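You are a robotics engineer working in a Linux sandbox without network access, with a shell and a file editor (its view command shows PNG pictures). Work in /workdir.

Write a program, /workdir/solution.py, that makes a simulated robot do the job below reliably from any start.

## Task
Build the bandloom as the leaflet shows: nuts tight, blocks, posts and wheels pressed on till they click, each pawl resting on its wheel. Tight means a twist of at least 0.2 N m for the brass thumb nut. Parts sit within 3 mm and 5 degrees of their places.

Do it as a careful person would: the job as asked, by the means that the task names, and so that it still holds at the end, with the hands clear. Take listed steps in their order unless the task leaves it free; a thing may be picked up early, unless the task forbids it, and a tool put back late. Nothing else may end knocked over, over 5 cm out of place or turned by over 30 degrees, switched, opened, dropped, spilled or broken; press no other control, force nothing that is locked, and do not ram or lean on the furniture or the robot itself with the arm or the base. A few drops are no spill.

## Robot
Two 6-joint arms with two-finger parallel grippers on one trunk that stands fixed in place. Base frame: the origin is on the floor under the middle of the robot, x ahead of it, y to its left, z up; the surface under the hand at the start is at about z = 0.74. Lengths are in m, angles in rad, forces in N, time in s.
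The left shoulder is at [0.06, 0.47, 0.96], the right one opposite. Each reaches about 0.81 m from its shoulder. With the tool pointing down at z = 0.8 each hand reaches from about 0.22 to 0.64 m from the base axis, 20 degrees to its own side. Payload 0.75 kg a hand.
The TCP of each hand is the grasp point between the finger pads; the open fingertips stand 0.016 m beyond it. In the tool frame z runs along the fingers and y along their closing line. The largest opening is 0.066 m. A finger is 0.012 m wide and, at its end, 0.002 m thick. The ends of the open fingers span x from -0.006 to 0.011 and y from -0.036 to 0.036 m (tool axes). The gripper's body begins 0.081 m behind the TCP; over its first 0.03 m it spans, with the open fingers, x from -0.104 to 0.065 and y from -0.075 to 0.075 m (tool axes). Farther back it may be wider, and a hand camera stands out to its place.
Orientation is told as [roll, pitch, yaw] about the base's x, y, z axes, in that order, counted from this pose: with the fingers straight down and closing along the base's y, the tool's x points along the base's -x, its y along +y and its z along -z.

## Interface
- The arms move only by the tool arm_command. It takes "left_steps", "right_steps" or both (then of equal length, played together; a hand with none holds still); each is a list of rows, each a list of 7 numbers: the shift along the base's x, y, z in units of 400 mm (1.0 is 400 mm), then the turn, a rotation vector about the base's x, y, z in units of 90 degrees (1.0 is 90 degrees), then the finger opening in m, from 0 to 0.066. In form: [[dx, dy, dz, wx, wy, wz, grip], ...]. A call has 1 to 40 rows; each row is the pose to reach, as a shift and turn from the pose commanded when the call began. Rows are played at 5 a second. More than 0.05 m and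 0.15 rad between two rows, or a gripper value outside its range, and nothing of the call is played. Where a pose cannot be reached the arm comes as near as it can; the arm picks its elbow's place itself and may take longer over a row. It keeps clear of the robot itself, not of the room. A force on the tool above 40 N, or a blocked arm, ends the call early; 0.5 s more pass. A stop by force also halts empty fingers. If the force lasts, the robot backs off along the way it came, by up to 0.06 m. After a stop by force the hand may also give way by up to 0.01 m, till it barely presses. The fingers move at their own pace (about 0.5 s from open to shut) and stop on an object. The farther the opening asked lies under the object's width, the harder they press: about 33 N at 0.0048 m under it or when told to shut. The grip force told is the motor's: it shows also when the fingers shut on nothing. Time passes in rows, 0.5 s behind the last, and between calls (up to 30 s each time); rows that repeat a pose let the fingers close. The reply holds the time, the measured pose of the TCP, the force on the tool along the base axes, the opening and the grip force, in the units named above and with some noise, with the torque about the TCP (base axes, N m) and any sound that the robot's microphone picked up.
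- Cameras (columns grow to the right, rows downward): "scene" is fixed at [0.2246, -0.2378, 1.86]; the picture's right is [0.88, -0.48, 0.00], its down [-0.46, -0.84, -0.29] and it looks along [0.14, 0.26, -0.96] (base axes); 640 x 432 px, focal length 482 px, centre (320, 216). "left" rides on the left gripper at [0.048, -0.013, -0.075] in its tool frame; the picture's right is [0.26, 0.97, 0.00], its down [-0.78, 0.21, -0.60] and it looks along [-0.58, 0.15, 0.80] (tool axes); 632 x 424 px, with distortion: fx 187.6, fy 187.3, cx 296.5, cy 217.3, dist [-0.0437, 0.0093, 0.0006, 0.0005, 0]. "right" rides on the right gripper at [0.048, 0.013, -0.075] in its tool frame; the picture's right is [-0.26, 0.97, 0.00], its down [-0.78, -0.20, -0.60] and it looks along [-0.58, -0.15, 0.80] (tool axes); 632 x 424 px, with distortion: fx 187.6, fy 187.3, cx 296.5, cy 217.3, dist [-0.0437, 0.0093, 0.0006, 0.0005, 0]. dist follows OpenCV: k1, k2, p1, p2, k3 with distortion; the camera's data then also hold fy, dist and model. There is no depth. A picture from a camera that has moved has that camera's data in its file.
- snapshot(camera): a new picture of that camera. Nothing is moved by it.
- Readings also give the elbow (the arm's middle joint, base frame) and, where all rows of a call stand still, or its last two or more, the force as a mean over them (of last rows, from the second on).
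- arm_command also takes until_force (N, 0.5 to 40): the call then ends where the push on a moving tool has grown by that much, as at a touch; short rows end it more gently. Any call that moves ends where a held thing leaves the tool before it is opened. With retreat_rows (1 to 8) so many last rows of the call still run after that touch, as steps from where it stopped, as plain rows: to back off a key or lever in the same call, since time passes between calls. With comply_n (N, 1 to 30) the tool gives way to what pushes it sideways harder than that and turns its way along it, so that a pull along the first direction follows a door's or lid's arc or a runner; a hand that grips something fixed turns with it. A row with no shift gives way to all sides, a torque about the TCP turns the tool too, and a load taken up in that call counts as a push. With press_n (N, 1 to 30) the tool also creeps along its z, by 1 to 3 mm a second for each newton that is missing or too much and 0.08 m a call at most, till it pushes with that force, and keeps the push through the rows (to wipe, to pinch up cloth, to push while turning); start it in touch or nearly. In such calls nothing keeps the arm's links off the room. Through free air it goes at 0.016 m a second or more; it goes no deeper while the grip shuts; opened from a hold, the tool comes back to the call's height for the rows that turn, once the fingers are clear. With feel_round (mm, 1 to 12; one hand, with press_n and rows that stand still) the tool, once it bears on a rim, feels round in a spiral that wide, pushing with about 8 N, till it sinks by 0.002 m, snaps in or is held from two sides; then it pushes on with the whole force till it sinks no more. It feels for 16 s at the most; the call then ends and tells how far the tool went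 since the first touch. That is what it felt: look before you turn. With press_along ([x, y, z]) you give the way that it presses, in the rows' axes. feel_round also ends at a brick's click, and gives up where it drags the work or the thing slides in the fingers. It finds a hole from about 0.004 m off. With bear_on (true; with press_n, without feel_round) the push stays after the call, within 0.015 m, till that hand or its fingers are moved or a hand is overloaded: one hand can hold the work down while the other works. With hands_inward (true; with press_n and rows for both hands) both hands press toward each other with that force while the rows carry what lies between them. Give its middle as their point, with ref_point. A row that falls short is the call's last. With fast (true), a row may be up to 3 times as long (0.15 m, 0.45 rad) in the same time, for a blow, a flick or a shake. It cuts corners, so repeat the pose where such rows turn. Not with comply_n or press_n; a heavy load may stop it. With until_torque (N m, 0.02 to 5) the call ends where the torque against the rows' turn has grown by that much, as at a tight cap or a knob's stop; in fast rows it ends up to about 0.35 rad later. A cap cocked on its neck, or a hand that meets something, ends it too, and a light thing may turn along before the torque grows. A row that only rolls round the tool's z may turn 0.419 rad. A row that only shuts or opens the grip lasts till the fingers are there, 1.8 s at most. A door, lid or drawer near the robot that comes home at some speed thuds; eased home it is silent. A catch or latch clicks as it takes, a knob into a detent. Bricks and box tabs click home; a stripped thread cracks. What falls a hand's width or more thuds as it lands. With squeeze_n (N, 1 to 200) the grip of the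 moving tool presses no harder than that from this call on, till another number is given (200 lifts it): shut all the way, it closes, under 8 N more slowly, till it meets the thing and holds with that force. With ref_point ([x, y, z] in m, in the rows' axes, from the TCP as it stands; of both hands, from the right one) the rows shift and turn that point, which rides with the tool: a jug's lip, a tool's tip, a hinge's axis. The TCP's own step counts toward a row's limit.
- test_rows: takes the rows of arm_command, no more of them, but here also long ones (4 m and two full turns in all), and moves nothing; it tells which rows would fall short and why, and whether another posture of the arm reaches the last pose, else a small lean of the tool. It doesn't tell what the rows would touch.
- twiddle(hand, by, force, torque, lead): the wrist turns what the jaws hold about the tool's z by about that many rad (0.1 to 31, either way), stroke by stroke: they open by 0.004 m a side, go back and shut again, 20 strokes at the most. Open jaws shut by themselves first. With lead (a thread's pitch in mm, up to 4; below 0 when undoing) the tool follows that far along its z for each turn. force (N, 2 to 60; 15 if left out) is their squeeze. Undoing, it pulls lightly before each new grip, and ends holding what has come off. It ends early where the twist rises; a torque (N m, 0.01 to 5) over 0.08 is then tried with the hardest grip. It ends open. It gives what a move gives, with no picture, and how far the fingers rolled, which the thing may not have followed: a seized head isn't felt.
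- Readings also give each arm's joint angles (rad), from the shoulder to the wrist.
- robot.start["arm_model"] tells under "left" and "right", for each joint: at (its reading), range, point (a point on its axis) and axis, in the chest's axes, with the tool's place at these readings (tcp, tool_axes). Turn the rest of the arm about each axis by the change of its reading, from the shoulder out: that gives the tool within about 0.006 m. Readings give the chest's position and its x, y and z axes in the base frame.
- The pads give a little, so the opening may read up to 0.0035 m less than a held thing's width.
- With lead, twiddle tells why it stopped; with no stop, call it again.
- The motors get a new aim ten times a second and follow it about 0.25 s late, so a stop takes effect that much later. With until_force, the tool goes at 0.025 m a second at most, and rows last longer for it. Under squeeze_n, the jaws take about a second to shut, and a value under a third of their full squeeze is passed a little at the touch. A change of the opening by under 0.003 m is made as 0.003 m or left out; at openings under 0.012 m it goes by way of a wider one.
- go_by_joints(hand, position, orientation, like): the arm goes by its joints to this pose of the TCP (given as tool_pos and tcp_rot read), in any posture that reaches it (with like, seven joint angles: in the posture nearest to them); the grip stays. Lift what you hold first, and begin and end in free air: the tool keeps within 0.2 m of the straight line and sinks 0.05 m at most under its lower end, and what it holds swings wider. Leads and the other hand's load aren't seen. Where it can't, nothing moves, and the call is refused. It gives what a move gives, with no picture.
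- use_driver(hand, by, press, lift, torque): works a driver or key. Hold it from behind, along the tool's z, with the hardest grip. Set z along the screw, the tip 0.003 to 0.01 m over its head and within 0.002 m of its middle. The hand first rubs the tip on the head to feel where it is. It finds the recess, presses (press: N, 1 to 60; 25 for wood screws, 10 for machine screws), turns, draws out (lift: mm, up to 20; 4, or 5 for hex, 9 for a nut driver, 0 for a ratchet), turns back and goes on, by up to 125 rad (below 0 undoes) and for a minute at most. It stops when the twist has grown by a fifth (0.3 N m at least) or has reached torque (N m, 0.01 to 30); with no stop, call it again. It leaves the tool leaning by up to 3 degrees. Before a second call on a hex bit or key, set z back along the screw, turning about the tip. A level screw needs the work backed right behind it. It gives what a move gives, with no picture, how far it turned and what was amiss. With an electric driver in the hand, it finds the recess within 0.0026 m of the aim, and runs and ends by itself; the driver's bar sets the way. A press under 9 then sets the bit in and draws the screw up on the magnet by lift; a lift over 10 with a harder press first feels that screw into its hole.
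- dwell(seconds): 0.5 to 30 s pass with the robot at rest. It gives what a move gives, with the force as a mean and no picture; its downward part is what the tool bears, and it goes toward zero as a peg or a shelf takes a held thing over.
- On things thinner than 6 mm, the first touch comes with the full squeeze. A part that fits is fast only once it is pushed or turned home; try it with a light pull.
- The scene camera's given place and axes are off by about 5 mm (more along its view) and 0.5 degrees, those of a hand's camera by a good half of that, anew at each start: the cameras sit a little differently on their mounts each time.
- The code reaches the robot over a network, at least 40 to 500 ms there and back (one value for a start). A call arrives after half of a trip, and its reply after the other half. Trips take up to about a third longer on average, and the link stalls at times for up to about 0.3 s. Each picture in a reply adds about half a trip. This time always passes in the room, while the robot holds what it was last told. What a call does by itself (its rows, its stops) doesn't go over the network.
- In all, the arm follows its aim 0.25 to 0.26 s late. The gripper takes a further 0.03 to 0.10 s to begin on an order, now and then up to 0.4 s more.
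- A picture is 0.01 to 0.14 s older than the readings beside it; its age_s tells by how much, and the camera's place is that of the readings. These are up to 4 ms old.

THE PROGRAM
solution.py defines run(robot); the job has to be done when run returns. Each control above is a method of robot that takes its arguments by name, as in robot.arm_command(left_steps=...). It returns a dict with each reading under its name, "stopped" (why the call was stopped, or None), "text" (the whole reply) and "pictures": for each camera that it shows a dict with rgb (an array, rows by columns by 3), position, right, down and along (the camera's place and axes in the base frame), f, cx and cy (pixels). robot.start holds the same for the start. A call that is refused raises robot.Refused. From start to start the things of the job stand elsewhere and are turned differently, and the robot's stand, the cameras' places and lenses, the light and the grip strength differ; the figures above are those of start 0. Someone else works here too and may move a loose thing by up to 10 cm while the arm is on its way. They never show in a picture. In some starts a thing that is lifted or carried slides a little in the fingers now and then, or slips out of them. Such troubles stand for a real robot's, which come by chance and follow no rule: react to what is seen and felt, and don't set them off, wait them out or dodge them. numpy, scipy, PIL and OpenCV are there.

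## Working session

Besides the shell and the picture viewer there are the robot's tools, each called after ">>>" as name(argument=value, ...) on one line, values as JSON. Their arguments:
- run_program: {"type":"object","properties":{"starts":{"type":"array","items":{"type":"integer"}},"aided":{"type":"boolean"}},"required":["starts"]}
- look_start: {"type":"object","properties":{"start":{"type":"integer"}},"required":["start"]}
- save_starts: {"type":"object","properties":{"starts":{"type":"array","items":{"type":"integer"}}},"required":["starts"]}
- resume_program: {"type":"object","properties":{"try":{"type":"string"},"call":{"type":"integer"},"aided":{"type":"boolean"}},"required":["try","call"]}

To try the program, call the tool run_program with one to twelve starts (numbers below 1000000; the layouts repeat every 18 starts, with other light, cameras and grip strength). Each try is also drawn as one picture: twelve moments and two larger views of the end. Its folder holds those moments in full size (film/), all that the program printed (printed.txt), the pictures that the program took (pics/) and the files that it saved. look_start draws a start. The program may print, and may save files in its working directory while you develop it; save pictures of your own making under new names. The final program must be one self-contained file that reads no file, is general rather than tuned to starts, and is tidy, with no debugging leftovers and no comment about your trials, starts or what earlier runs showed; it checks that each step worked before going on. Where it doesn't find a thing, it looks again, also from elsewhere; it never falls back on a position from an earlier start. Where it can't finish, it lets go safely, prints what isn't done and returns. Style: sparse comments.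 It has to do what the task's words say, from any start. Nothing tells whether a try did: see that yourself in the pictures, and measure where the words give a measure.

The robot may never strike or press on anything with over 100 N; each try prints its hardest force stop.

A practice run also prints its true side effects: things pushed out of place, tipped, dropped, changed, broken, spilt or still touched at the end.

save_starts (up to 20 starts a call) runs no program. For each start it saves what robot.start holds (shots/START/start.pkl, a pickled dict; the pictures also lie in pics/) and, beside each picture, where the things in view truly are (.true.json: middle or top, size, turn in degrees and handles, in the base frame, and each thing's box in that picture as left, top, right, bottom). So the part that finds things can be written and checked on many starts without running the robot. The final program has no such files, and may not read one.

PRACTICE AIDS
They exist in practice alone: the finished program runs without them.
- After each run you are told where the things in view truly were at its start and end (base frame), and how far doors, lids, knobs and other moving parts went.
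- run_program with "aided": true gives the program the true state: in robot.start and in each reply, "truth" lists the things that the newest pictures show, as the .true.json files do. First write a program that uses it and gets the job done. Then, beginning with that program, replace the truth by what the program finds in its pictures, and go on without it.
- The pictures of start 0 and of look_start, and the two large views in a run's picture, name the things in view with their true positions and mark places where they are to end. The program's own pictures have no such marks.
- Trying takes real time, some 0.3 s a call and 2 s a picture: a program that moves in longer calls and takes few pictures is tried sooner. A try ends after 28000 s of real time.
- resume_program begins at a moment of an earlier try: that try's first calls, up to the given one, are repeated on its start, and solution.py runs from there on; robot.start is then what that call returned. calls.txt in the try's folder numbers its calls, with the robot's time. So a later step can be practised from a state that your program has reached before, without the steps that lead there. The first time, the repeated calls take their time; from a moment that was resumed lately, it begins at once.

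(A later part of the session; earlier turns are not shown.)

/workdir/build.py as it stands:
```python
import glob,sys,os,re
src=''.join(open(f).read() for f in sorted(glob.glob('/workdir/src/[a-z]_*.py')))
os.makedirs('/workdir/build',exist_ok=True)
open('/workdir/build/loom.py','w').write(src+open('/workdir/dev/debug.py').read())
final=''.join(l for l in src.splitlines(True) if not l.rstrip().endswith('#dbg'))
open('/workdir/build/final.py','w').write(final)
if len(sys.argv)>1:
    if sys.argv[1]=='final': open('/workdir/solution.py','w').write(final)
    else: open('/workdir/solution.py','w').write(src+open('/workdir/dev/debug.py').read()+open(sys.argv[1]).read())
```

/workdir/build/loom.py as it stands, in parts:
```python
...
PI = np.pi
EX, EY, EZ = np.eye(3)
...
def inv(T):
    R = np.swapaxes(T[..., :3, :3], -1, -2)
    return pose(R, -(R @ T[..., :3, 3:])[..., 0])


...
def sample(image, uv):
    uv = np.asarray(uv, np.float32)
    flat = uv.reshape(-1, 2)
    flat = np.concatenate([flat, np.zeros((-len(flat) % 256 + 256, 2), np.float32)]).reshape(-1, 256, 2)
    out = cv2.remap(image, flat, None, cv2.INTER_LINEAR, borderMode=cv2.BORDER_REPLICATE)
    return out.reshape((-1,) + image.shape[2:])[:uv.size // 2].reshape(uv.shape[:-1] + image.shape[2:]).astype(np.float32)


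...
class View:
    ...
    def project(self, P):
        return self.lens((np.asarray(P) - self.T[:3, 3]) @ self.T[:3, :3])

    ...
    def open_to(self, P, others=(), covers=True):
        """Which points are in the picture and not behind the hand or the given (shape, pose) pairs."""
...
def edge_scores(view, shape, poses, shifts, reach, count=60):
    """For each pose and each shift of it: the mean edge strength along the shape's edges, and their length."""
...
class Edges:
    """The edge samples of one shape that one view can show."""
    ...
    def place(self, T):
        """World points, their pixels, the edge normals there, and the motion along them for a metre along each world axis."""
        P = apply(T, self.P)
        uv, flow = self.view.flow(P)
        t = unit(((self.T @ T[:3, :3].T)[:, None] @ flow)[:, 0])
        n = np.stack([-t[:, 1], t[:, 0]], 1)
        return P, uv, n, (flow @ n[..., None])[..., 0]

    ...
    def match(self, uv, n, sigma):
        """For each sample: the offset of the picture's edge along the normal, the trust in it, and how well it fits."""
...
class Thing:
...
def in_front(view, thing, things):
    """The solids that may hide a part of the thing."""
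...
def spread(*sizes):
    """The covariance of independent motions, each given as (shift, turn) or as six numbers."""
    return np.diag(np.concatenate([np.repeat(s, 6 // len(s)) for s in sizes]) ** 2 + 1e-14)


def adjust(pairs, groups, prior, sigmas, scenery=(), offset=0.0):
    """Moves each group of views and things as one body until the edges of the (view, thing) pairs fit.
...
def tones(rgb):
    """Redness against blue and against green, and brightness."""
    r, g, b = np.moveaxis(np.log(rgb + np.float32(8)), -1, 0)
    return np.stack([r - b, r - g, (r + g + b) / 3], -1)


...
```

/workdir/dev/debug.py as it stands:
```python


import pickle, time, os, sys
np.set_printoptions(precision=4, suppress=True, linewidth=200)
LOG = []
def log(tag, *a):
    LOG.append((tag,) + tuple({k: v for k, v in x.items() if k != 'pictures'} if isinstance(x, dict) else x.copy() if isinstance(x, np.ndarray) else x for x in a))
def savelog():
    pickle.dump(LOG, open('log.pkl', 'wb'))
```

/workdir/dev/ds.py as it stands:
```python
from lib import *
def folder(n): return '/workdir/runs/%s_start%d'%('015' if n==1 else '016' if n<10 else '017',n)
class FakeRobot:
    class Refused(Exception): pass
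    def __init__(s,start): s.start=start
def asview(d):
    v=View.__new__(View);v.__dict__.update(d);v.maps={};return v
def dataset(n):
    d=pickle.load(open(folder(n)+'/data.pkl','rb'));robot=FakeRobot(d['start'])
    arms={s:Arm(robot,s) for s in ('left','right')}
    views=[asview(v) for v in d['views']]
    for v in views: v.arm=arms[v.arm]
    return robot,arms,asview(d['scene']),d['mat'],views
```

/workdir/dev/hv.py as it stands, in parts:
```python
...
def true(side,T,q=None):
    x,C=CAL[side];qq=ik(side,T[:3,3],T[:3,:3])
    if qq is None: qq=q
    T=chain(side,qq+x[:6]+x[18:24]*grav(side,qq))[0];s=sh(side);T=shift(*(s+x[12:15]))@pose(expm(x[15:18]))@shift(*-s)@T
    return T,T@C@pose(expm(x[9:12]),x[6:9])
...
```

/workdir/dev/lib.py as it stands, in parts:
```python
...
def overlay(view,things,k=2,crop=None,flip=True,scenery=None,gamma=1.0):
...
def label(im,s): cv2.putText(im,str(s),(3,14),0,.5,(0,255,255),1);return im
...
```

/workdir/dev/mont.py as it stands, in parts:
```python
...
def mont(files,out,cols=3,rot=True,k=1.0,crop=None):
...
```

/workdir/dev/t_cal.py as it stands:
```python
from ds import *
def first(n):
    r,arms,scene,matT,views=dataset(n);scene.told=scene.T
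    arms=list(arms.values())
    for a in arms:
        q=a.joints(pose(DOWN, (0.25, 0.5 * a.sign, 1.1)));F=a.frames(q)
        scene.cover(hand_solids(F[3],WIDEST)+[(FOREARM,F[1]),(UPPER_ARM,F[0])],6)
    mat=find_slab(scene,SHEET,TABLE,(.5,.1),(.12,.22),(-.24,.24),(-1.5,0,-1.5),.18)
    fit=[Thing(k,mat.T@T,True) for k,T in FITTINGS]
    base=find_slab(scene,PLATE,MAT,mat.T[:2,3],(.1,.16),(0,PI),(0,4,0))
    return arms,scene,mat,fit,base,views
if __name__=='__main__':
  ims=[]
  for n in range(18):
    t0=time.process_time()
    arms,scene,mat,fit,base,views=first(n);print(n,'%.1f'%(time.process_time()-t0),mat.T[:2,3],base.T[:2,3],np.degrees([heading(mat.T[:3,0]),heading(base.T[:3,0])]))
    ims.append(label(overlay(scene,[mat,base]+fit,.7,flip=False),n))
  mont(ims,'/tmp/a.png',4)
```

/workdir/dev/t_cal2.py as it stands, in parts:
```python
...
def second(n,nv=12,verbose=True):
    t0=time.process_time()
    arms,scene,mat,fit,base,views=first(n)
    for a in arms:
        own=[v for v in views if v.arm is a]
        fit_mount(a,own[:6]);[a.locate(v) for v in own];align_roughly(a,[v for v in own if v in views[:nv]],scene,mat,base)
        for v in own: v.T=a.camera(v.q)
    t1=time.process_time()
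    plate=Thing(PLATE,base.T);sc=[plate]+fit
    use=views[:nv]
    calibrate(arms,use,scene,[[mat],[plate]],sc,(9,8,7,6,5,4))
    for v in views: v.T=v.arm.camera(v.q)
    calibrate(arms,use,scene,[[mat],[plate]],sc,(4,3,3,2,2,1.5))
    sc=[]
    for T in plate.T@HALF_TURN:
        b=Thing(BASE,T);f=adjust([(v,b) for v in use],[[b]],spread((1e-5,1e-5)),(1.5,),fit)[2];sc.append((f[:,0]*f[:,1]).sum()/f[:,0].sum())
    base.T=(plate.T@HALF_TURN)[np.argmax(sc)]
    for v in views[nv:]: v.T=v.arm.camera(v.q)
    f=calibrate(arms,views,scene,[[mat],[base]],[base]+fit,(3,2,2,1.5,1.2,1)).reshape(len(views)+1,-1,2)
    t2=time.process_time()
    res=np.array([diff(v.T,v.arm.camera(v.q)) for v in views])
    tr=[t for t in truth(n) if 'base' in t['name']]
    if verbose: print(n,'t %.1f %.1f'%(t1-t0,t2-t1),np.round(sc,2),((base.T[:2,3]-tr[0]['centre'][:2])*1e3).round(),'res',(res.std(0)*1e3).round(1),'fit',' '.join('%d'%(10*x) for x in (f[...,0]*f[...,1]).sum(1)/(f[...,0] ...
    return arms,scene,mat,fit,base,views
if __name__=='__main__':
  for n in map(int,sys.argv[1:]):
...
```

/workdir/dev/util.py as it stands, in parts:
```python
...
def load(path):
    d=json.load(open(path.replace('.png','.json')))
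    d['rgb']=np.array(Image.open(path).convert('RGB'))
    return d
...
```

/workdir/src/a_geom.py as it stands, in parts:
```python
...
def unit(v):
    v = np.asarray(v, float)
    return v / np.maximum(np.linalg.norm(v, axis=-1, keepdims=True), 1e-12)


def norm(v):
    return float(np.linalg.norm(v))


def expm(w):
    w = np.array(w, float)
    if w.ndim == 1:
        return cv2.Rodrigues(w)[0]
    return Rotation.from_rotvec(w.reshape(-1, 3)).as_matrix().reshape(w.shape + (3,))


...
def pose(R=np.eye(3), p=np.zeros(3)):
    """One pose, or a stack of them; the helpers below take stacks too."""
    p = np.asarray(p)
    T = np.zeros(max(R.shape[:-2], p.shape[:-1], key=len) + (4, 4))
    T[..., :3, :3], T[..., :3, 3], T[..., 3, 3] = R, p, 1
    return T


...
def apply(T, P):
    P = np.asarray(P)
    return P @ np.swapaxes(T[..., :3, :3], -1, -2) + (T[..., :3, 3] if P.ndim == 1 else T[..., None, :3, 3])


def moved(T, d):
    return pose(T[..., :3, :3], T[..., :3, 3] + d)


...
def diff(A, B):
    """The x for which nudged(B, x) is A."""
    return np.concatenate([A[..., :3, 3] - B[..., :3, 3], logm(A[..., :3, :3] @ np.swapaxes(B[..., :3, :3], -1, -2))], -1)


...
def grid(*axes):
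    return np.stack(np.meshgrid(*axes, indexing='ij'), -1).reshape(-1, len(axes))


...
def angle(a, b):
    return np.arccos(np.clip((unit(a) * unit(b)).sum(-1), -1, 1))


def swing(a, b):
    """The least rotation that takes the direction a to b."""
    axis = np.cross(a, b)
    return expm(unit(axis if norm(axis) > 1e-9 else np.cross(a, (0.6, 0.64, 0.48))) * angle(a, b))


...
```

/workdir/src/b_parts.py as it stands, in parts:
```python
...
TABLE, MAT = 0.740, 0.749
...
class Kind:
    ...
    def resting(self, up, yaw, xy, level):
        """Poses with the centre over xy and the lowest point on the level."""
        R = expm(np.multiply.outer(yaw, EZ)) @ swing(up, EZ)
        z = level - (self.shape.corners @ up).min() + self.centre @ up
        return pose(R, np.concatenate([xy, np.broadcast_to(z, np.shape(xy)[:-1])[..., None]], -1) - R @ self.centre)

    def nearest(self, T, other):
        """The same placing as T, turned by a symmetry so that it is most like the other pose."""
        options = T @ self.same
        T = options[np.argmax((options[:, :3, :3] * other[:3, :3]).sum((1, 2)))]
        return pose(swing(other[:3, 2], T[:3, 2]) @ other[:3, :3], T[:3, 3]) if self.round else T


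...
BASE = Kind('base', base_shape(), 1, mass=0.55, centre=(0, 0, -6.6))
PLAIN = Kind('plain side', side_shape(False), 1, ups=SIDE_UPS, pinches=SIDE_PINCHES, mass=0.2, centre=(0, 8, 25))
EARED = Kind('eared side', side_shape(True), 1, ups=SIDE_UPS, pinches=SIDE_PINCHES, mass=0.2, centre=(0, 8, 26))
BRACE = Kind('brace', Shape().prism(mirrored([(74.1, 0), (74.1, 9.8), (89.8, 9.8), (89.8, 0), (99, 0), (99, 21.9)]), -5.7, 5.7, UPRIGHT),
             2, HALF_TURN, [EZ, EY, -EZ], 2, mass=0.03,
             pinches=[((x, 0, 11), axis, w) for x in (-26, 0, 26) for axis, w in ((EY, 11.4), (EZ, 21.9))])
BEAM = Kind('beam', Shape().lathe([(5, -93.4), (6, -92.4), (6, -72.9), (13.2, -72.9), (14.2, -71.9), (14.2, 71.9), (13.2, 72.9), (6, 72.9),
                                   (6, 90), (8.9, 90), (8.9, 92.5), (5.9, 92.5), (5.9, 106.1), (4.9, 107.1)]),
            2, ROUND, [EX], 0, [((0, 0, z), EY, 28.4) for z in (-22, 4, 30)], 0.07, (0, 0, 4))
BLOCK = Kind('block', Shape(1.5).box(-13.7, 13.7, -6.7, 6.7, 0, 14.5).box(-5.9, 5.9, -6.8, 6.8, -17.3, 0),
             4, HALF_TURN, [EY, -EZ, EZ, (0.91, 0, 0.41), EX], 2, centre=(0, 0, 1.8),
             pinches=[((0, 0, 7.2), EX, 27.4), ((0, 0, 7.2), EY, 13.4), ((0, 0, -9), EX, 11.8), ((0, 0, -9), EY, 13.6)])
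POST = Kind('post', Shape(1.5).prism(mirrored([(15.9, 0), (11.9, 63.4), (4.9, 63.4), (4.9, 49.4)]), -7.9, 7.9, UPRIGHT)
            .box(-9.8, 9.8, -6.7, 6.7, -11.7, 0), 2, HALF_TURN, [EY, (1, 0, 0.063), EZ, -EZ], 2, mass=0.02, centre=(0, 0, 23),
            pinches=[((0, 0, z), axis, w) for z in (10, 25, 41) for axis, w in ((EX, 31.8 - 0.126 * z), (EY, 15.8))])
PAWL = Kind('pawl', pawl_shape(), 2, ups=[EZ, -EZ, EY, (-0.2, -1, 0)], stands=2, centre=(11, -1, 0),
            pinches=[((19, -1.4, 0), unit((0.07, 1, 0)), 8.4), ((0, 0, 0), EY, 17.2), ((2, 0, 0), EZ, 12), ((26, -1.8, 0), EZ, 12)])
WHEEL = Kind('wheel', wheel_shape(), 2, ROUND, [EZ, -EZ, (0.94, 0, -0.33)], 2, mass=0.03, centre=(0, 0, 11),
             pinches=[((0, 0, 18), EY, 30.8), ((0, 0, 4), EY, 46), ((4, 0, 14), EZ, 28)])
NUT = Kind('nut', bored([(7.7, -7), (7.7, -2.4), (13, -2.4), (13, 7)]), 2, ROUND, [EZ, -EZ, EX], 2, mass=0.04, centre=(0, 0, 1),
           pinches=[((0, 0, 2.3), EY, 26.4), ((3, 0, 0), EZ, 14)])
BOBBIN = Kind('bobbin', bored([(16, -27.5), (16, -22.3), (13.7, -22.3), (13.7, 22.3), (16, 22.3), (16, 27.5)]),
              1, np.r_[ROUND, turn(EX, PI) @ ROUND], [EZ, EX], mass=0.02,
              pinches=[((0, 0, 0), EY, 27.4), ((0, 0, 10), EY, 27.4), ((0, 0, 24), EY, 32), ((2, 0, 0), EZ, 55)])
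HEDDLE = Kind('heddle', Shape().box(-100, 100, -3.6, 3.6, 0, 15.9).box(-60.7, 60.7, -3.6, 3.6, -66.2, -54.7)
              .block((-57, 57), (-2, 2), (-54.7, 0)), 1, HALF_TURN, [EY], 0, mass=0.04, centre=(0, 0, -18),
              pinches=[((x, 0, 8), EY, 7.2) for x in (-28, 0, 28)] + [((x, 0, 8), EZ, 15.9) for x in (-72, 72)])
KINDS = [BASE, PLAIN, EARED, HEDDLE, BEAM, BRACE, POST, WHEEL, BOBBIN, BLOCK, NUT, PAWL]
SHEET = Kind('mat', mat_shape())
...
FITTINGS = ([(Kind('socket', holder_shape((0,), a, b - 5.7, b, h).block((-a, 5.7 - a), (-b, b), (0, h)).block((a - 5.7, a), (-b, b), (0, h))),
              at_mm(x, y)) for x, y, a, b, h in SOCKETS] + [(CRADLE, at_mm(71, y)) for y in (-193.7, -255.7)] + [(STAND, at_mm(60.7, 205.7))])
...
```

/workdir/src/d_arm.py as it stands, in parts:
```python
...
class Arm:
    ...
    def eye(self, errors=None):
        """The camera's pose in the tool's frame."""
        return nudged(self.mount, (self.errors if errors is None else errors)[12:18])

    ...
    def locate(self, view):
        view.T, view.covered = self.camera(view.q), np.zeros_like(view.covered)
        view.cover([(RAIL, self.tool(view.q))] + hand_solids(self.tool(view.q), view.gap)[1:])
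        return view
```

```bash
cd /workdir/dev && cat >> ds.py <<'EOF'
def store(n,arms,scene,things,views,name='cal'):
    os.makedirs('/workdir/dev/cache',exist_ok=True)
    pickle.dump(dict(err=[(a.errors,a.usual) for a in arms],scene=(scene.T,scene.covered),things=[(t.kind.name,t.T) for t in things],views=[v.T for v in views]),open('/workdir/dev/cache/%s%d.pkl'%(name,n),'wb'))
BYNAME={k.name:k for k in KINDS+[SHEET]}
def cached(n,name='cal'):
    r,arms,scene,matT,views=dataset(n);c=pickle.load(open('/workdir/dev/cache/%s%d.pkl'%(name,n),'rb'));arms=list(arms.values())
    for a,(e,u) in zip(arms,c['err']): a.errors,a.usual=e,u
    for v,T in zip(views,c['views']): v.arm.locate(v).T=T
    scene.told=scene.T;scene.T,scene.covered=c['scene'];scene.arm=None
    things=[Thing(BYNAME[k],T) for k,T in c['things']];things[0].fixed=True
    things[1:1]=[Thing(k,things[0].T@T,True) for k,T in FITTINGS]
    return arms,scene,things,views
NAMES={'base':BASE,'eared':EARED,'plain':PLAIN,'heddle':HEDDLE,'beam':BEAM,'brace':BRACE,'post':POST,'wheel':WHEEL,'bobbin':BOBBIN,'block':BLOCK,'nut':NUT,'pawl':PAWL}
def kindof(name): return next((k for w,k in NAMES.items() if w in name),None)
def alltruth(n):
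    out=[]
    for c in ('scene','left','right'):
        for t in json.load(open('/workdir/shots/%d/pics/000_%s.true.json'%(n%18,c)))['things']:
            if not any(o['name']==t['name'] and o['centre']==t['centre'] for o in out): out.append(t)
    return out
EOF
sed -i 's/    mont(\[label(overlay(v,\[mat,base\].*/    store(n,arms,scene,[mat,base],views)/' t_cal2.py
(python t_cal2.py 0 1 2 3 4 5 6 7 8 > /tmp/o1 & python t_cal2.py 9 10 11 12 13 14 15 16 17 >/tmp/o2; wait)
python - <<'EOF'
from ds import *
from collections import defaultdict
D=defaultdict(list)
for n in range(18):
    for t in alltruth(n): D[t['name']].append((t['tilt'],round(t['foot_top_z'][0]*1e3-740)))
for k,v in D.items(): print(k,len(v),' '.join('%d/%d'%x for x in sorted(v)))
EOF
```

```text
band loom base 18 0/9 0/9 0/9 0/9 0/9 0/9 0/9 0/9 0/9 0/9 0/9 0/9 0/9 0/9 0/9 0/9 0/9 0/9
eared loom side 18 0/9 0/9 0/9 0/9 0/9 0/9 0/9 0/9 0/9 0/9 0/9 4/-2 5/-3 5/-1 6/-2 6/-2 7/-2 10/-3
plain loom side 18 0/9 0/9 0/9 0/9 0/9 0/9 0/9 0/9 0/9 0/9 0/9 0/9 0/9 0/9 0/9 0/9 0/9 0/9
notched brace 36 0/9 0/9 0/9 0/9 0/9 0/9 0/9 0/9 0/9 0/9 0/9 0/9 0/9 0/9 0/9 0/9 0/9 0/9 0/9 0/9 0/9 0/9 0/9 0/9 0/9 0/9 0/9 0/9 0/9 0/9 0/9 0/9 0/9 0/9 0/9 5/0
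round warp beam 36 90/15 90/15 90/15 90/15 90/15 90/15 90/15 90/15 90/15 90/15 90/15 90/15 90/15 90/15 90/15 90/15 90/15 90/15 90/15 90/15 90/15 90/15 90/15 90/15 90/15 90/15 90/15 90/15 90/15 90/15 90/15 90/15 90/15 90/15 90/15 90/15
orange pawl 36 0/0 0/0 0/0 0/0 0/0 0/9 0/9 0/9 0/9 0/9 0/9 0/9 0/9 0/9 13/0 13/0 13/0 21/-1 180/9 180/9 180/9 180/9 180/9 180/9 180/9 180/9 180/9 180/9 180/9 180/9 180/9 180/9 180/9 180/9 180/9 180/9
white rigid heddle 18 0/13 0/13 0/13 0/13 0/13 0/13 0/13 0/13 0/13 0/13 0/13 0/13 0/13 0/13 0/13 0/13 0/13 0/13
yellow weft bobbin 18 0/0 0/0 0/0 0/0 0/0 0/9 0/9 0/9 0/9 0/9 0/9 0/9 0/9 0/9 0/9 90/-6 90/-6 90/-6
brass thumb nut 36 0/0 0/9 0/9 0/9 0/9 0/9 0/9 0/9 0/9 0/9 0/9 0/9 0/9 0/9 0/9 0/9 0/9 0/9 0/9 0/9 0/9 0/9 0/9 0/9 0/9 0/9 0/9 0/9 0/9 13/-3 14/-3 14/-2 15/-3 15/-2 47/-7 90/-5
black ratchet wheel 36 0/9 0/9 0/9 0/9 0/9 0/9 0/9 0/9 0/9 0/9 0/9 0/9 0/9 0/9 0/9 0/9 0/9 0/9 0/9 0/9 0/9 0/9 0/9 0/9 0/9 0/9 0/9 16/-1 18/-2 18/-2 19/-3 20/-3 21/-3 21/-3 21/-3 21/-2
bearing block 18 0/10 81/-3 90/0 90/9 90/9 90/9 90/9 90/9 90/9 90/9 90/9 90/9 90/9 90/9 90/9 90/9 90/9 119/0
```

```bash
cd /workdir && cat > src/f_find.py <<'EOF'


# ---------------------------------------------------------------- finding parts

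STAR = np.r_[np.zeros((1, 3)), np.eye(3), -np.eye(3)]


def best_views(views, points, solids, count):
    """The views that show the points largest and clearest, with weights."""
    worth = []
    for v in views:
        ray = points - v.T[:3, 3]
        worth.append(np.mean(v.open_to(points, solids)) ** 2 * np.mean(np.minimum(v.f[0] / np.linalg.norm(ray, axis=1), 1500)
                                                                       * (unit(ray) @ v.T[:3, 2] > 0.4) * (0.4 - unit(ray)[:, 2])))
    order = [i for i in np.argsort(worth)[::-1][:count] if worth[i] > 0]
    return [(views[i], worth[i] / sum(worth[j] for j in order)) for i in order]


def attitudes(kind, ups, tilts, step):
    """Rotations that bring one of the ups within the tilts of the vertical, at yaws about `step` apart."""
    found = []
    for up in ups:
        for tilt in tilts:
            for a in np.arange(0, 2 * PI, 1.05 * tilts[1] / tilt)[:18] if tilt else [0]:
                u = swing(EZ, up) @ expm([tilt * np.cos(a), tilt * np.sin(a), 0]) @ EZ
                if not found or max((kind.same[:, :3, :3] @ u @ np.transpose(found)).ravel()) < np.cos(0.2):
                    found.append(u)
    out = []
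    for u in found:
        alike = np.sum(kind.same[:, :3, :3] @ u @ u > 0.999)
        out += [(u, yaw) for yaw in np.linspace(0, 2 * PI / alike, int(np.ceil(2 * PI / alike / step)), endpoint=False)]
    return out


def fit_of(thing, views, things, sigma=1.3):
    """How well the pictures bear out the thing's edges, from 0 to 1, and on how many samples."""
    total, count = 0.0, 0.0
    for v in views:
        e = Edges(v, thing.shape, thing.T, in_front(v, thing, things))
        if len(e) > 2:
            good = e.match(*e.place(thing.T)[1:3], sigma)[2]
            total, count = total + good @ (1 + e.outline) / 2, count + np.sum(1 + e.outline) / 2
    return total / (count + 5), count
EOF
python build.py; cd dev; cat > t_find0.py <<'EOF'
from ds import *
def level(things,c):
    return MAT if (abs(apply(inv(things[0].T),np.r_[c[:2],0])[:2])<SHEET.shape.hi[:2]).all() else TABLE
def seek(kind,c,views,things,reach=.009,keep=5,tilts=(0,.33),ups=None):
    t0=time.process_time()
    near=[t.solid for t in things if t.kind is not SHEET and norm(t.centre-c)<t.shape.radius+.1]
    bv=best_views(views,c+STAR*min(kind.shape.radius*.6,.02)*(1,1,.4),near,5)
    A=attitudes(kind,kind.ups if ups is None else ups,tilts,.005/kind.shape.radius)
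    poses=np.array([kind.resting(u,y,c[:2],MAT) for u,y in A])
    g=np.arange(-reach,reach+1e-4,.003);S=grid(g,g,(-.009,-.0045,0))
    sc=sum(w*edge_scores(v,kind.shape,poses,S,2,40)[0] for v,w in bv)
    t1=time.process_time()
    out=[];j=sc.argmax(1);order=np.argsort(-sc.max(1));tried=[]
    for i in order:
        T=moved(poses[i],S[j[i]])
        if any(norm(diff(kind.nearest(T,U),U)*(1,1,1,.02,.02,.02))<.008 for U in tried): continue
        tried.append(T);th=Thing(kind,T);vs=[v for v,w in bv]
        adjust([(v,th) for v in vs],[[th]],spread((.004,.2)),(3,2.5,2,2,1.5,1.2),things)
        out.append((fit_of(th,vs,things)[0],sc[i].max(),th))
        if len(out)==keep: break
    out.sort(key=lambda o:-o[0])
    return out,bv,(len(poses),t1-t0,time.process_time()-t1)
def crop(v,th,things,size=150):
    uv=v.project(apply(th.T,th.shape.corners));c=(uv.max(0)+uv.min(0))/2;r=max(np.ptp(uv,axis=0).max()*.65,14)
    im=overlay(v,[th],size/2/r if r>14 else 5,(c[0]-r,c[1]-r,c[0]+r,c[1]+r),scenery=things,gamma=.7)
    return cv2.resize(im,(size,size))
if __name__=='__main__':
  ims=[]
  for n in map(int,sys.argv[1:]):
    arms,scene,things,views=cached(n);tr=alltruth(n);base=things[-1]
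    b=[t for t in tr if 'base' in t['name']][0];M=base.T@inv(pose(expm(EZ*np.radians(b['yaw'])),np.r_[b['centre'][:2],base.T[2,3]]))
    for t in tr:
        k=kindof(t['name'])
        if k not in (NUT,PAWL,WHEEL,BOBBIN,BLOCK): continue
        out,bv,tm=seek(k,apply(M,np.array(t['centre'])),views,things)
        print(n,k.name,t['tilt'],round(np.degrees(angle(out[0][2].T[:3,2],EZ))),' '.join('%.2f/%.2f'%o[:2] for o in out),'%d %.2f %.2f'%tm)
        ims+=[label(crop(v,out[0][2],things),'%d %.2f'%(n,out[0][0])) for v,w in bv[:2]]
  mont(ims,'/tmp/a.png',12)
EOF
python t_find0.py 0 3 7 12 14 15
```

```text
Traceback (most recent call last):
  File "/workdir/dev/t_find0.py", line 30, in <module>
    arms,scene,things,views=cached(n);tr=alltruth(n);base=things[-1]
                            ~~~~~~^^^
  File "/workdir/dev/ds.py", line 23, in cached
    things=[Thing(BYNAME[k],T) for k,T in c['things']];things[0].fixed=True
                  ~~~~~~^^^
KeyError: 'plate'
```

View /tmp/a.png

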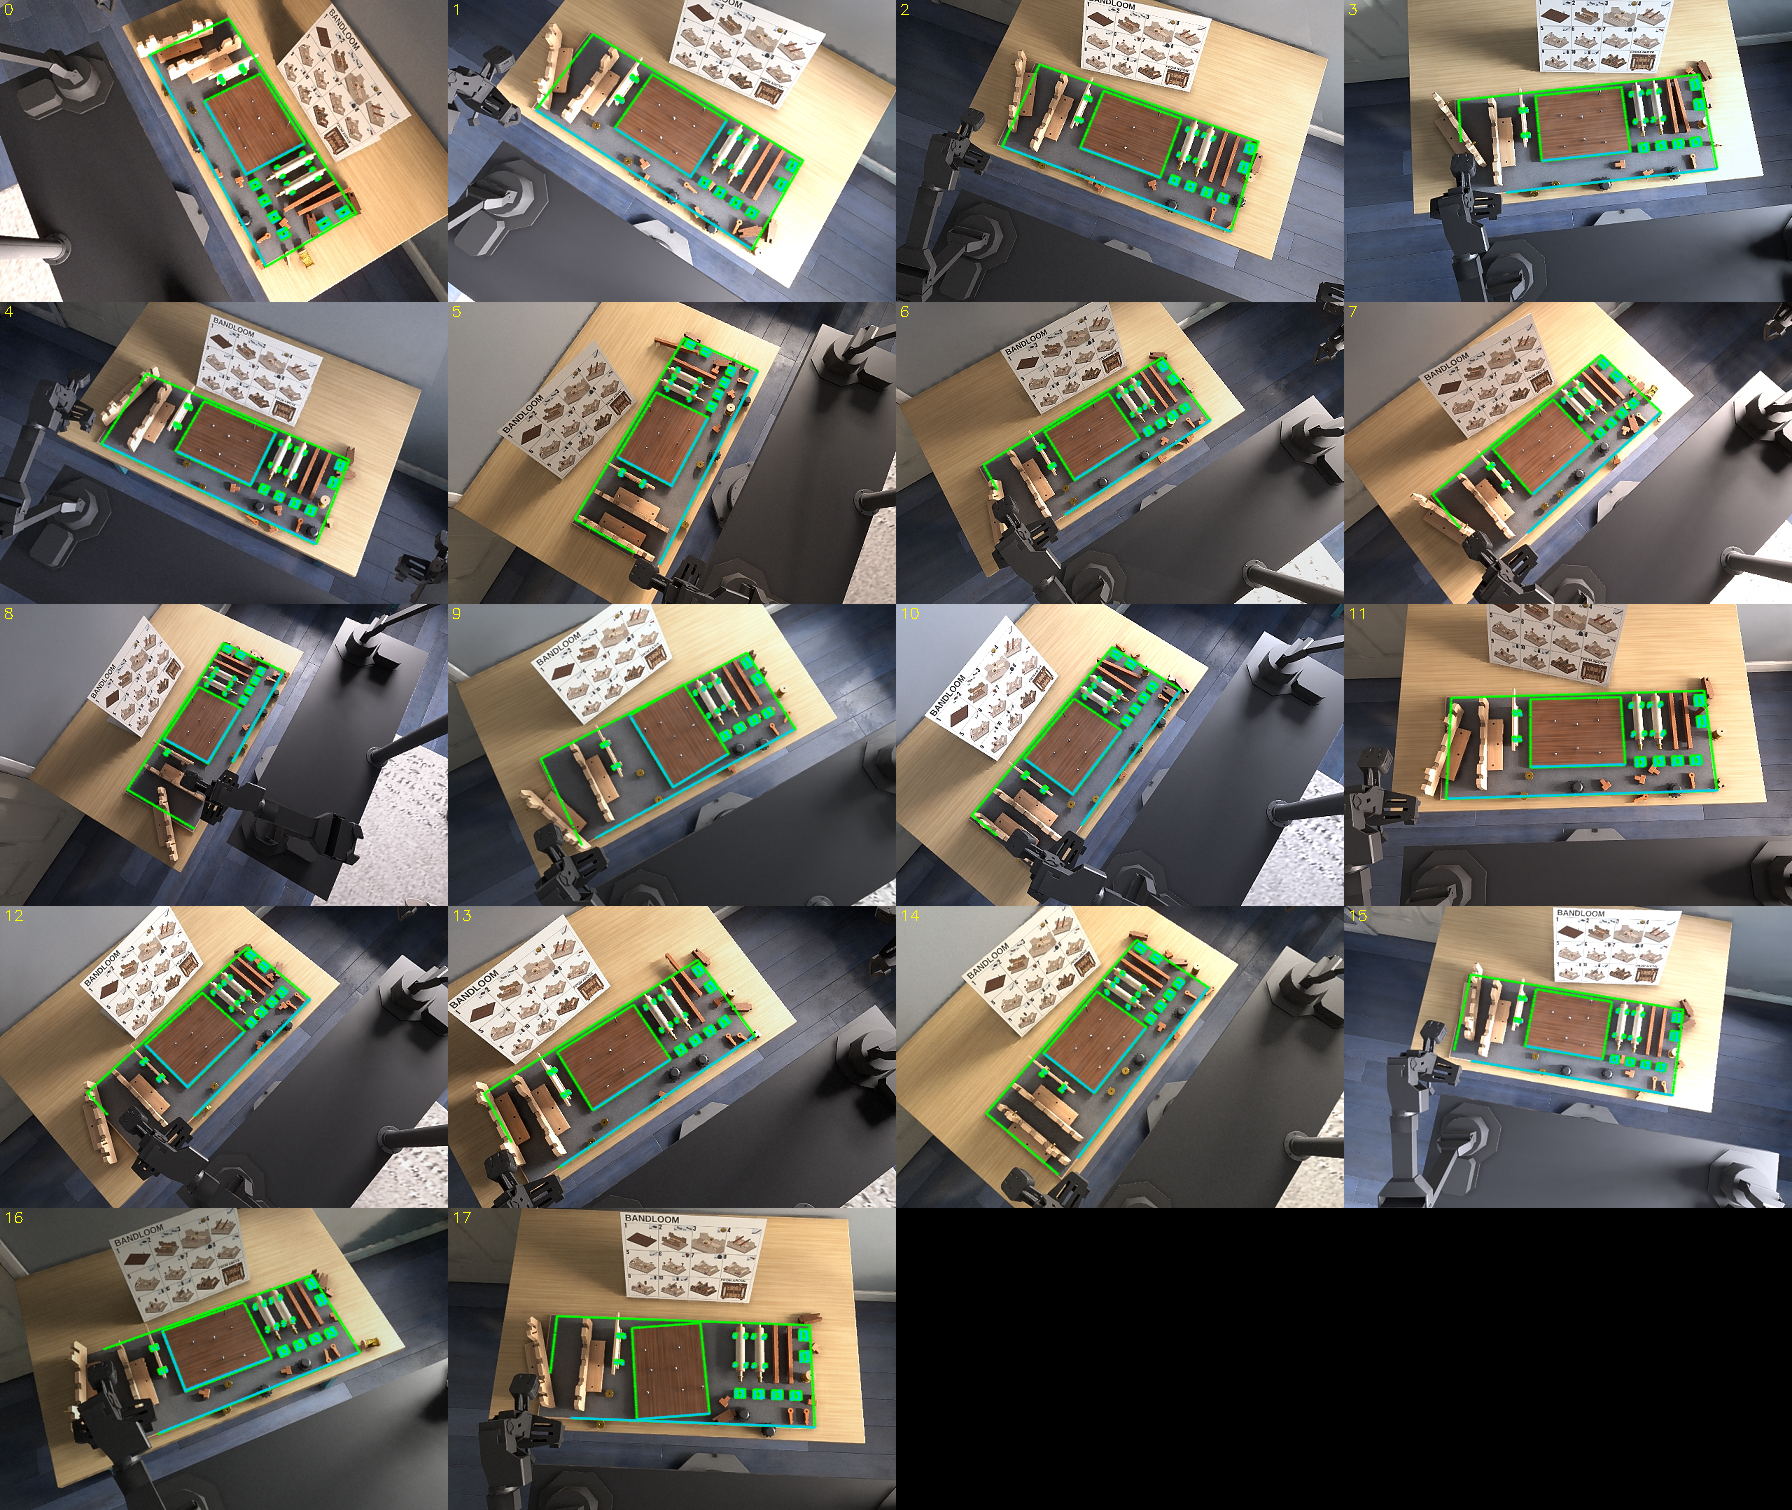

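```bash
cd /workdir/dev; sed -i 's/base.T=(plate.T@HALF_TURN)\[np.argmax(sc)\]/base=Thing(BASE,(plate.T@HALF_TURN)[np.argmax(sc)])/' t_cal2.py
(python t_cal2.py 0 1 2 3 4 5 6 7 8 > /tmp/o1 & python t_cal2.py 9 10 11 12 13 14 15 16 17 >/tmp/o2; wait); python t_find0.py 0 3 7 12 14 15
```

```text
0 pawl 180 180 0.80/0.34 0.79/0.28 0.76/0.32 0.75/0.28 0.71/0.30 952 1.31 0.13
0 pawl 13 15 0.69/0.27 0.63/0.26 0.57/0.24 0.57/0.24 0.53/0.24 952 1.22 0.12
0 bobbin 90 91 0.71/0.32 0.46/0.22 0.42/0.23 0.41/0.21 0.39/0.20 102 0.13 0.25
0 nut 0 2 0.71/0.36 0.71/0.38 0.71/0.39 0.67/0.35 0.51/0.35 97 0.13 0.12
0 nut 15 23 0.62/0.36 0.58/0.37 0.56/0.36 0.55/0.35 0.55/0.36 97 0.12 0.10
0 wheel 21 18 0.60/0.25 0.59/0.30 0.52/0.28 0.47/0.26 0.45/0.26 169 0.20 0.24
0 wheel 0 3 0.63/0.33 0.62/0.30 0.62/0.31 0.62/0.29 0.61/0.31 169 0.20 0.23
0 block 90 91 0.78/0.33 0.78/0.39 0.78/0.35 0.78/0.31 0.60/0.32 728 1.00 0.11
3 pawl 180 179 0.77/0.39 0.72/0.33 0.72/0.34 0.60/0.31 0.59/0.30 952 1.21 0.12
3 pawl 13 14 0.65/0.31 0.64/0.27 0.60/0.28 0.56/0.31 0.46/0.26 952 1.17 0.12
3 bobbin 0 1 0.69/0.34 0.56/0.21 0.51/0.21 0.48/0.21 0.43/0.21 102 0.15 0.24
3 nut 47 164 0.55/0.33 0.55/0.32 0.53/0.33 0.52/0.32 0.50/0.33 97 0.14 0.11
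3 nut 0 4 0.60/0.36 0.59/0.35 0.59/0.38 0.50/0.34 0.49/0.34 97 0.08 0.12
3 wheel 0 4 0.56/0.23 0.54/0.29 0.54/0.27 0.43/0.22 0.38/0.21 169 0.25 0.24
3 wheel 20 18 0.54/0.25 0.47/0.23 0.46/0.21 0.44/0.20 0.41/0.23 169 0.26 0.22
3 block 90 89 0.78/0.41 0.77/0.35 0.77/0.36 0.61/0.31 0.54/0.34 728 0.83 0.14
7 pawl 180 177 0.76/0.38 0.76/0.31 0.74/0.33 0.73/0.32 0.72/0.31 952 1.23 0.11
7 pawl 0 1 0.63/0.26 0.62/0.24 0.60/0.27 0.52/0.25 0.50/0.25 952 1.16 0.11
7 bobbin 90 94 0.67/0.28 0.50/0.23 0.48/0.17 0.44/0.16 0.32/0.17 102 0.18 0.24
7 nut 0 3 0.59/0.37 0.55/0.35 0.52/0.33 0.49/0.33 0.49/0.34 97 0.13 0.11
7 nut 0 22 0.58/0.39 0.57/0.38 0.54/0.38 0.51/0.39 0.51/0.38 97 0.10 0.10
7 wheel 0 6 0.59/0.25 0.57/0.31 0.56/0.27 0.56/0.28 0.51/0.29 169 0.20 0.23
7 wheel 0 5 0.56/0.28 0.56/0.28 0.54/0.28 0.51/0.32 0.48/0.27 169 0.19 0.23
7 block 90 87 0.78/0.38 0.78/0.36 0.78/0.41 0.64/0.36 0.60/0.34 728 0.92 0.13
12 pawl 180 178 0.75/0.34 0.75/0.38 0.71/0.33 0.68/0.34 0.63/0.33 952 1.21 0.11
12 pawl 0 1 0.78/0.39 0.77/0.36 0.77/0.34 0.77/0.35 0.74/0.39 952 1.13 0.12
12 bobbin 0 0 0.70/0.33 0.59/0.28 0.57/0.25 0.56/0.27 0.54/0.23 102 0.18 0.25
12 nut 90 76 0.54/0.31 0.53/0.31 0.53/0.30 0.47/0.30 0.47/0.31 97 0.13 0.11
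12 nut 0 2 0.70/0.36 0.70/0.37 0.62/0.40 0.59/0.35 0.51/0.36 97 0.07 0.11
12 wheel 0 5 0.54/0.27 0.53/0.24 0.53/0.21 0.53/0.26 0.51/0.22 169 0.21 0.22
12 wheel 21 21 0.62/0.30 0.61/0.27 0.53/0.24 0.45/0.24 0.45/0.25 169 0.20 0.20
12 block 90 90 0.69/0.26 0.69/0.32 0.68/0.28 0.51/0.28 0.51/0.25 728 0.88 0.13
14 pawl 180 179 0.70/0.36 0.64/0.33 0.58/0.34 0.54/0.33 0.54/0.29 952 1.23 0.12
14 pawl 0 18 0.56/0.27 0.52/0.25 0.51/0.26 0.50/0.25 0.48/0.26 952 1.16 0.11
14 bobbin 0 2 0.48/0.20 0.39/0.14 0.38/0.15 0.38/0.15 0.36/0.15 102 0.13 0.24
14 nut 0 3 0.61/0.40 0.60/0.43 0.59/0.39 0.59/0.41 0.45/0.40 97 0.12 0.11
14 nut 0 2 0.65/0.39 0.65/0.37 0.65/0.38 0.51/0.38 0.50/0.38 97 0.07 0.11
14 wheel 0 4 0.59/0.31 0.59/0.34 0.57/0.31 0.56/0.29 0.48/0.28 169 0.22 0.22
14 wheel 0 7 0.56/0.26 0.55/0.29 0.53/0.27 0.52/0.29 0.46/0.24 169 0.19 0.24
14 block 119 117 0.60/0.26 0.44/0.22 0.43/0.21 0.43/0.21 0.43/0.21 728 0.96 0.14
15 pawl 180 177 0.70/0.33 0.69/0.32 0.69/0.31 0.68/0.33 0.65/0.30 952 1.23 0.13
15 pawl 0 3 0.64/0.29 0.63/0.29 0.60/0.29 0.53/0.32 0.53/0.28 952 1.20 0.13
15 bobbin 0 1 0.61/0.30 0.42/0.18 0.39/0.18 0.39/0.17 0.38/0.17 102 0.20 0.25
15 nut 0 4 0.55/0.39 0.52/0.35 0.50/0.36 0.49/0.34 0.44/0.35 97 0.13 0.13
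15 nut 0 7 0.55/0.34 0.52/0.34 0.52/0.35 0.52/0.33 0.49/0.32 97 0.08 0.11
15 wheel 0 4 0.57/0.29 0.54/0.30 0.54/0.33 0.54/0.34 0.47/0.29 169 0.23 0.24
15 wheel 0 7 0.47/0.24 0.43/0.25 0.43/0.28 0.43/0.24 0.42/0.24 169 0.21 0.23
15 block 90 88 0.69/0.26 0.69/0.28 0.53/0.25 0.53/0.25 0.52/0.25 728 0.95 0.13
```

View /tmp/a.png

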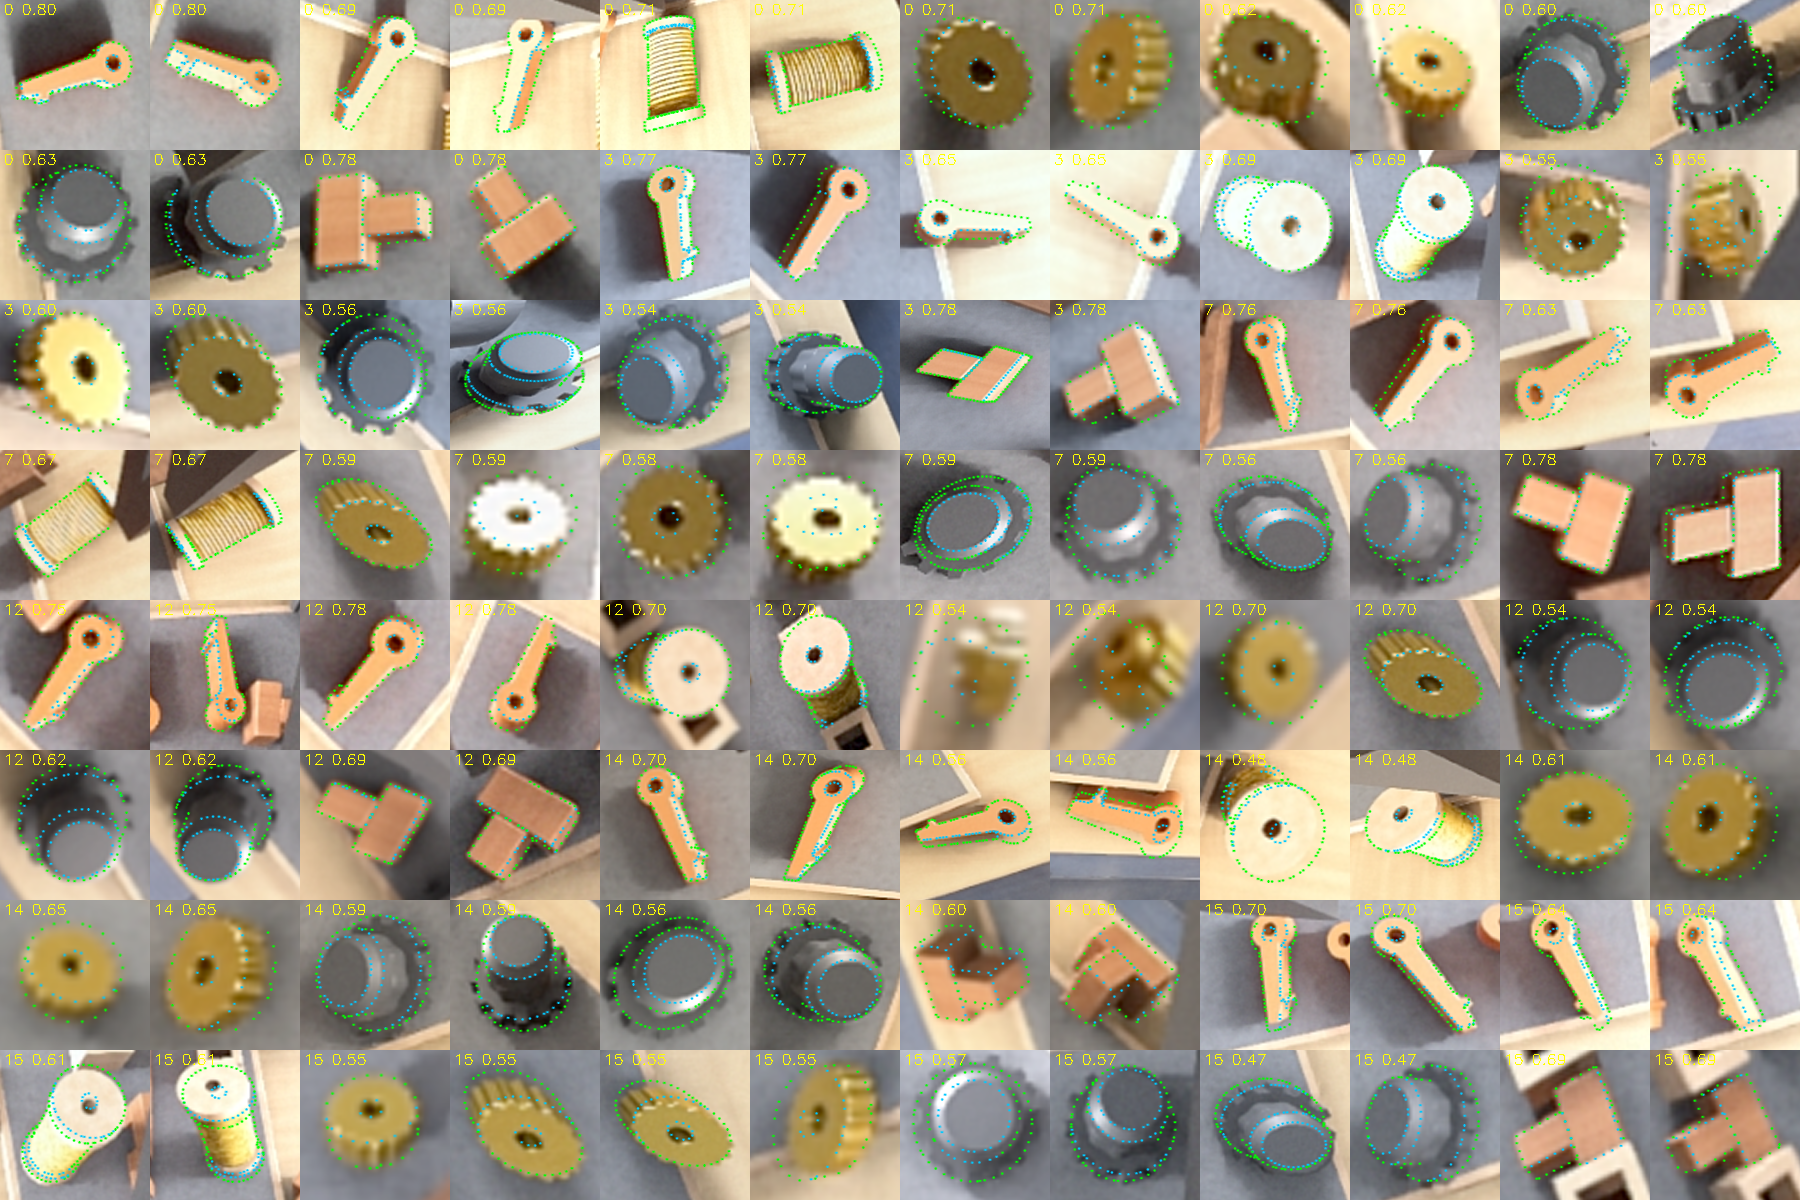

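```bash
cd /workdir/dev; cat > t_col.py <<'EOF'
from ds import *
def balance(views,things):
    mat=things[0];P=apply(mat.T,grid(np.arange(-.16,.161,.01),np.arange(-.42,.421,.01),[0]));out={}
    P=P[(abs(apply(inv(things[-1].T),P)[:,:2])>BASE.shape.hi[:2]).any(1)]
    for v in views:
        t=tones(sample(v.rgb,v.project(P)))[v.open_to(P)]
        t=t[(t[:,0]<.3)&(t[:,2]<5.3)]
        v.grey=np.median(t,0) if len(t)>20 else None
    for v in views:
        g=np.median([u.grey for u in views if u.arm is v.arm and u.grey is not None],0);v.white=np.r_[g[:2],g[2] if v.grey is None else v.grey[2]]
def slab(views,things,z,cell=.002):
    mat=things[0];shape=(int(.48/cell),int(1.14/cell))
    P=apply(mat.T,(grid(*map(np.arange,shape),[0])*-cell+(.25,.59,z))).astype(np.float32)
    C=[];W=[]
    for v in views:
        uv=v.project(P);ray=P-v.T[:3,3];d=np.linalg.norm(ray,axis=1);c=sample(v.rgb,uv)
        W.append(v.open_to(P)*(ray@v.T[:3,2]>.4*d)*np.minimum(v.f[0]/d,1200)*(ray[:,2]/d)**2*np.where(c.max(1)>250,.1,1));C.append(tones(c)-v.white)
    C,W=np.array(C),np.array(W);out=[]
    for k in range(3):
        o=np.argsort(C[...,k],0);cw=np.cumsum(np.take_along_axis(W,o,0),0);i=(cw<cw[-1]/2).sum(0).clip(0,len(C)-1)
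        out.append(np.take_along_axis(np.take_along_axis(C[...,k],o,0),i[None],0)[0].reshape(shape))
    return np.stack(out,-1)
if __name__=='__main__':
  ims=[]
  for n in map(int,sys.argv[1:]):
    arms,scene,things,views=cached(n);balance(views+[scene],things);print(n,views[0].white,views[-1].white,scene.white)
    t=slab(views+[scene],things,.007);r=t[...,2]+(t[...,0]+t[...,1])/3;im=np.exp(np.stack([r-t[...,0],r-t[...,1],r],-1))*80
    g=lambda x:cv2.cvtColor(np.clip(x,0,255).astype(np.uint8),cv2.COLOR_GRAY2BGR)
    ims+=[label(np.clip(im,0,255).astype(np.uint8),n),g((t[...,1]-.36*t[...,0])*500+80),g((t[...,0]-2.5*t[...,1])*200+80)]
  mont(ims,'/tmp/a.png',3)
EOF
python t_col.py 0 3 7 8 12 14 16
```

```text
0 [0.1161 0.0616 4.7898] [0.0414 0.0183 4.852 ] [0.1087 0.0798 4.8921]
3 [-0.0798 -0.0065  4.8302] [-0.1812 -0.0596  4.4189] [-0.0982 -0.0247  4.8119]
7 [0.069  0.0615 4.9061] [0.0682 0.0655 4.5221] [0.1089 0.0916 4.8573]
8 [-0.0884  0.0079  4.6682] [-0.0097  0.0403  4.534 ] [0.     0.0465 4.4772]
12 [0.0592 0.0496 4.7825] [0.0395 0.0616 4.2715] [0.0417 0.0483 4.5238]
14 [0.0953 0.0415 4.7485] [0.1352 0.0678 4.69  ] [0.1025 0.0511 4.5959]
16 [0.0364 0.014  4.7652] [0.0195 0.0113 4.6198] [0.0306 0.015  4.4347]
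```

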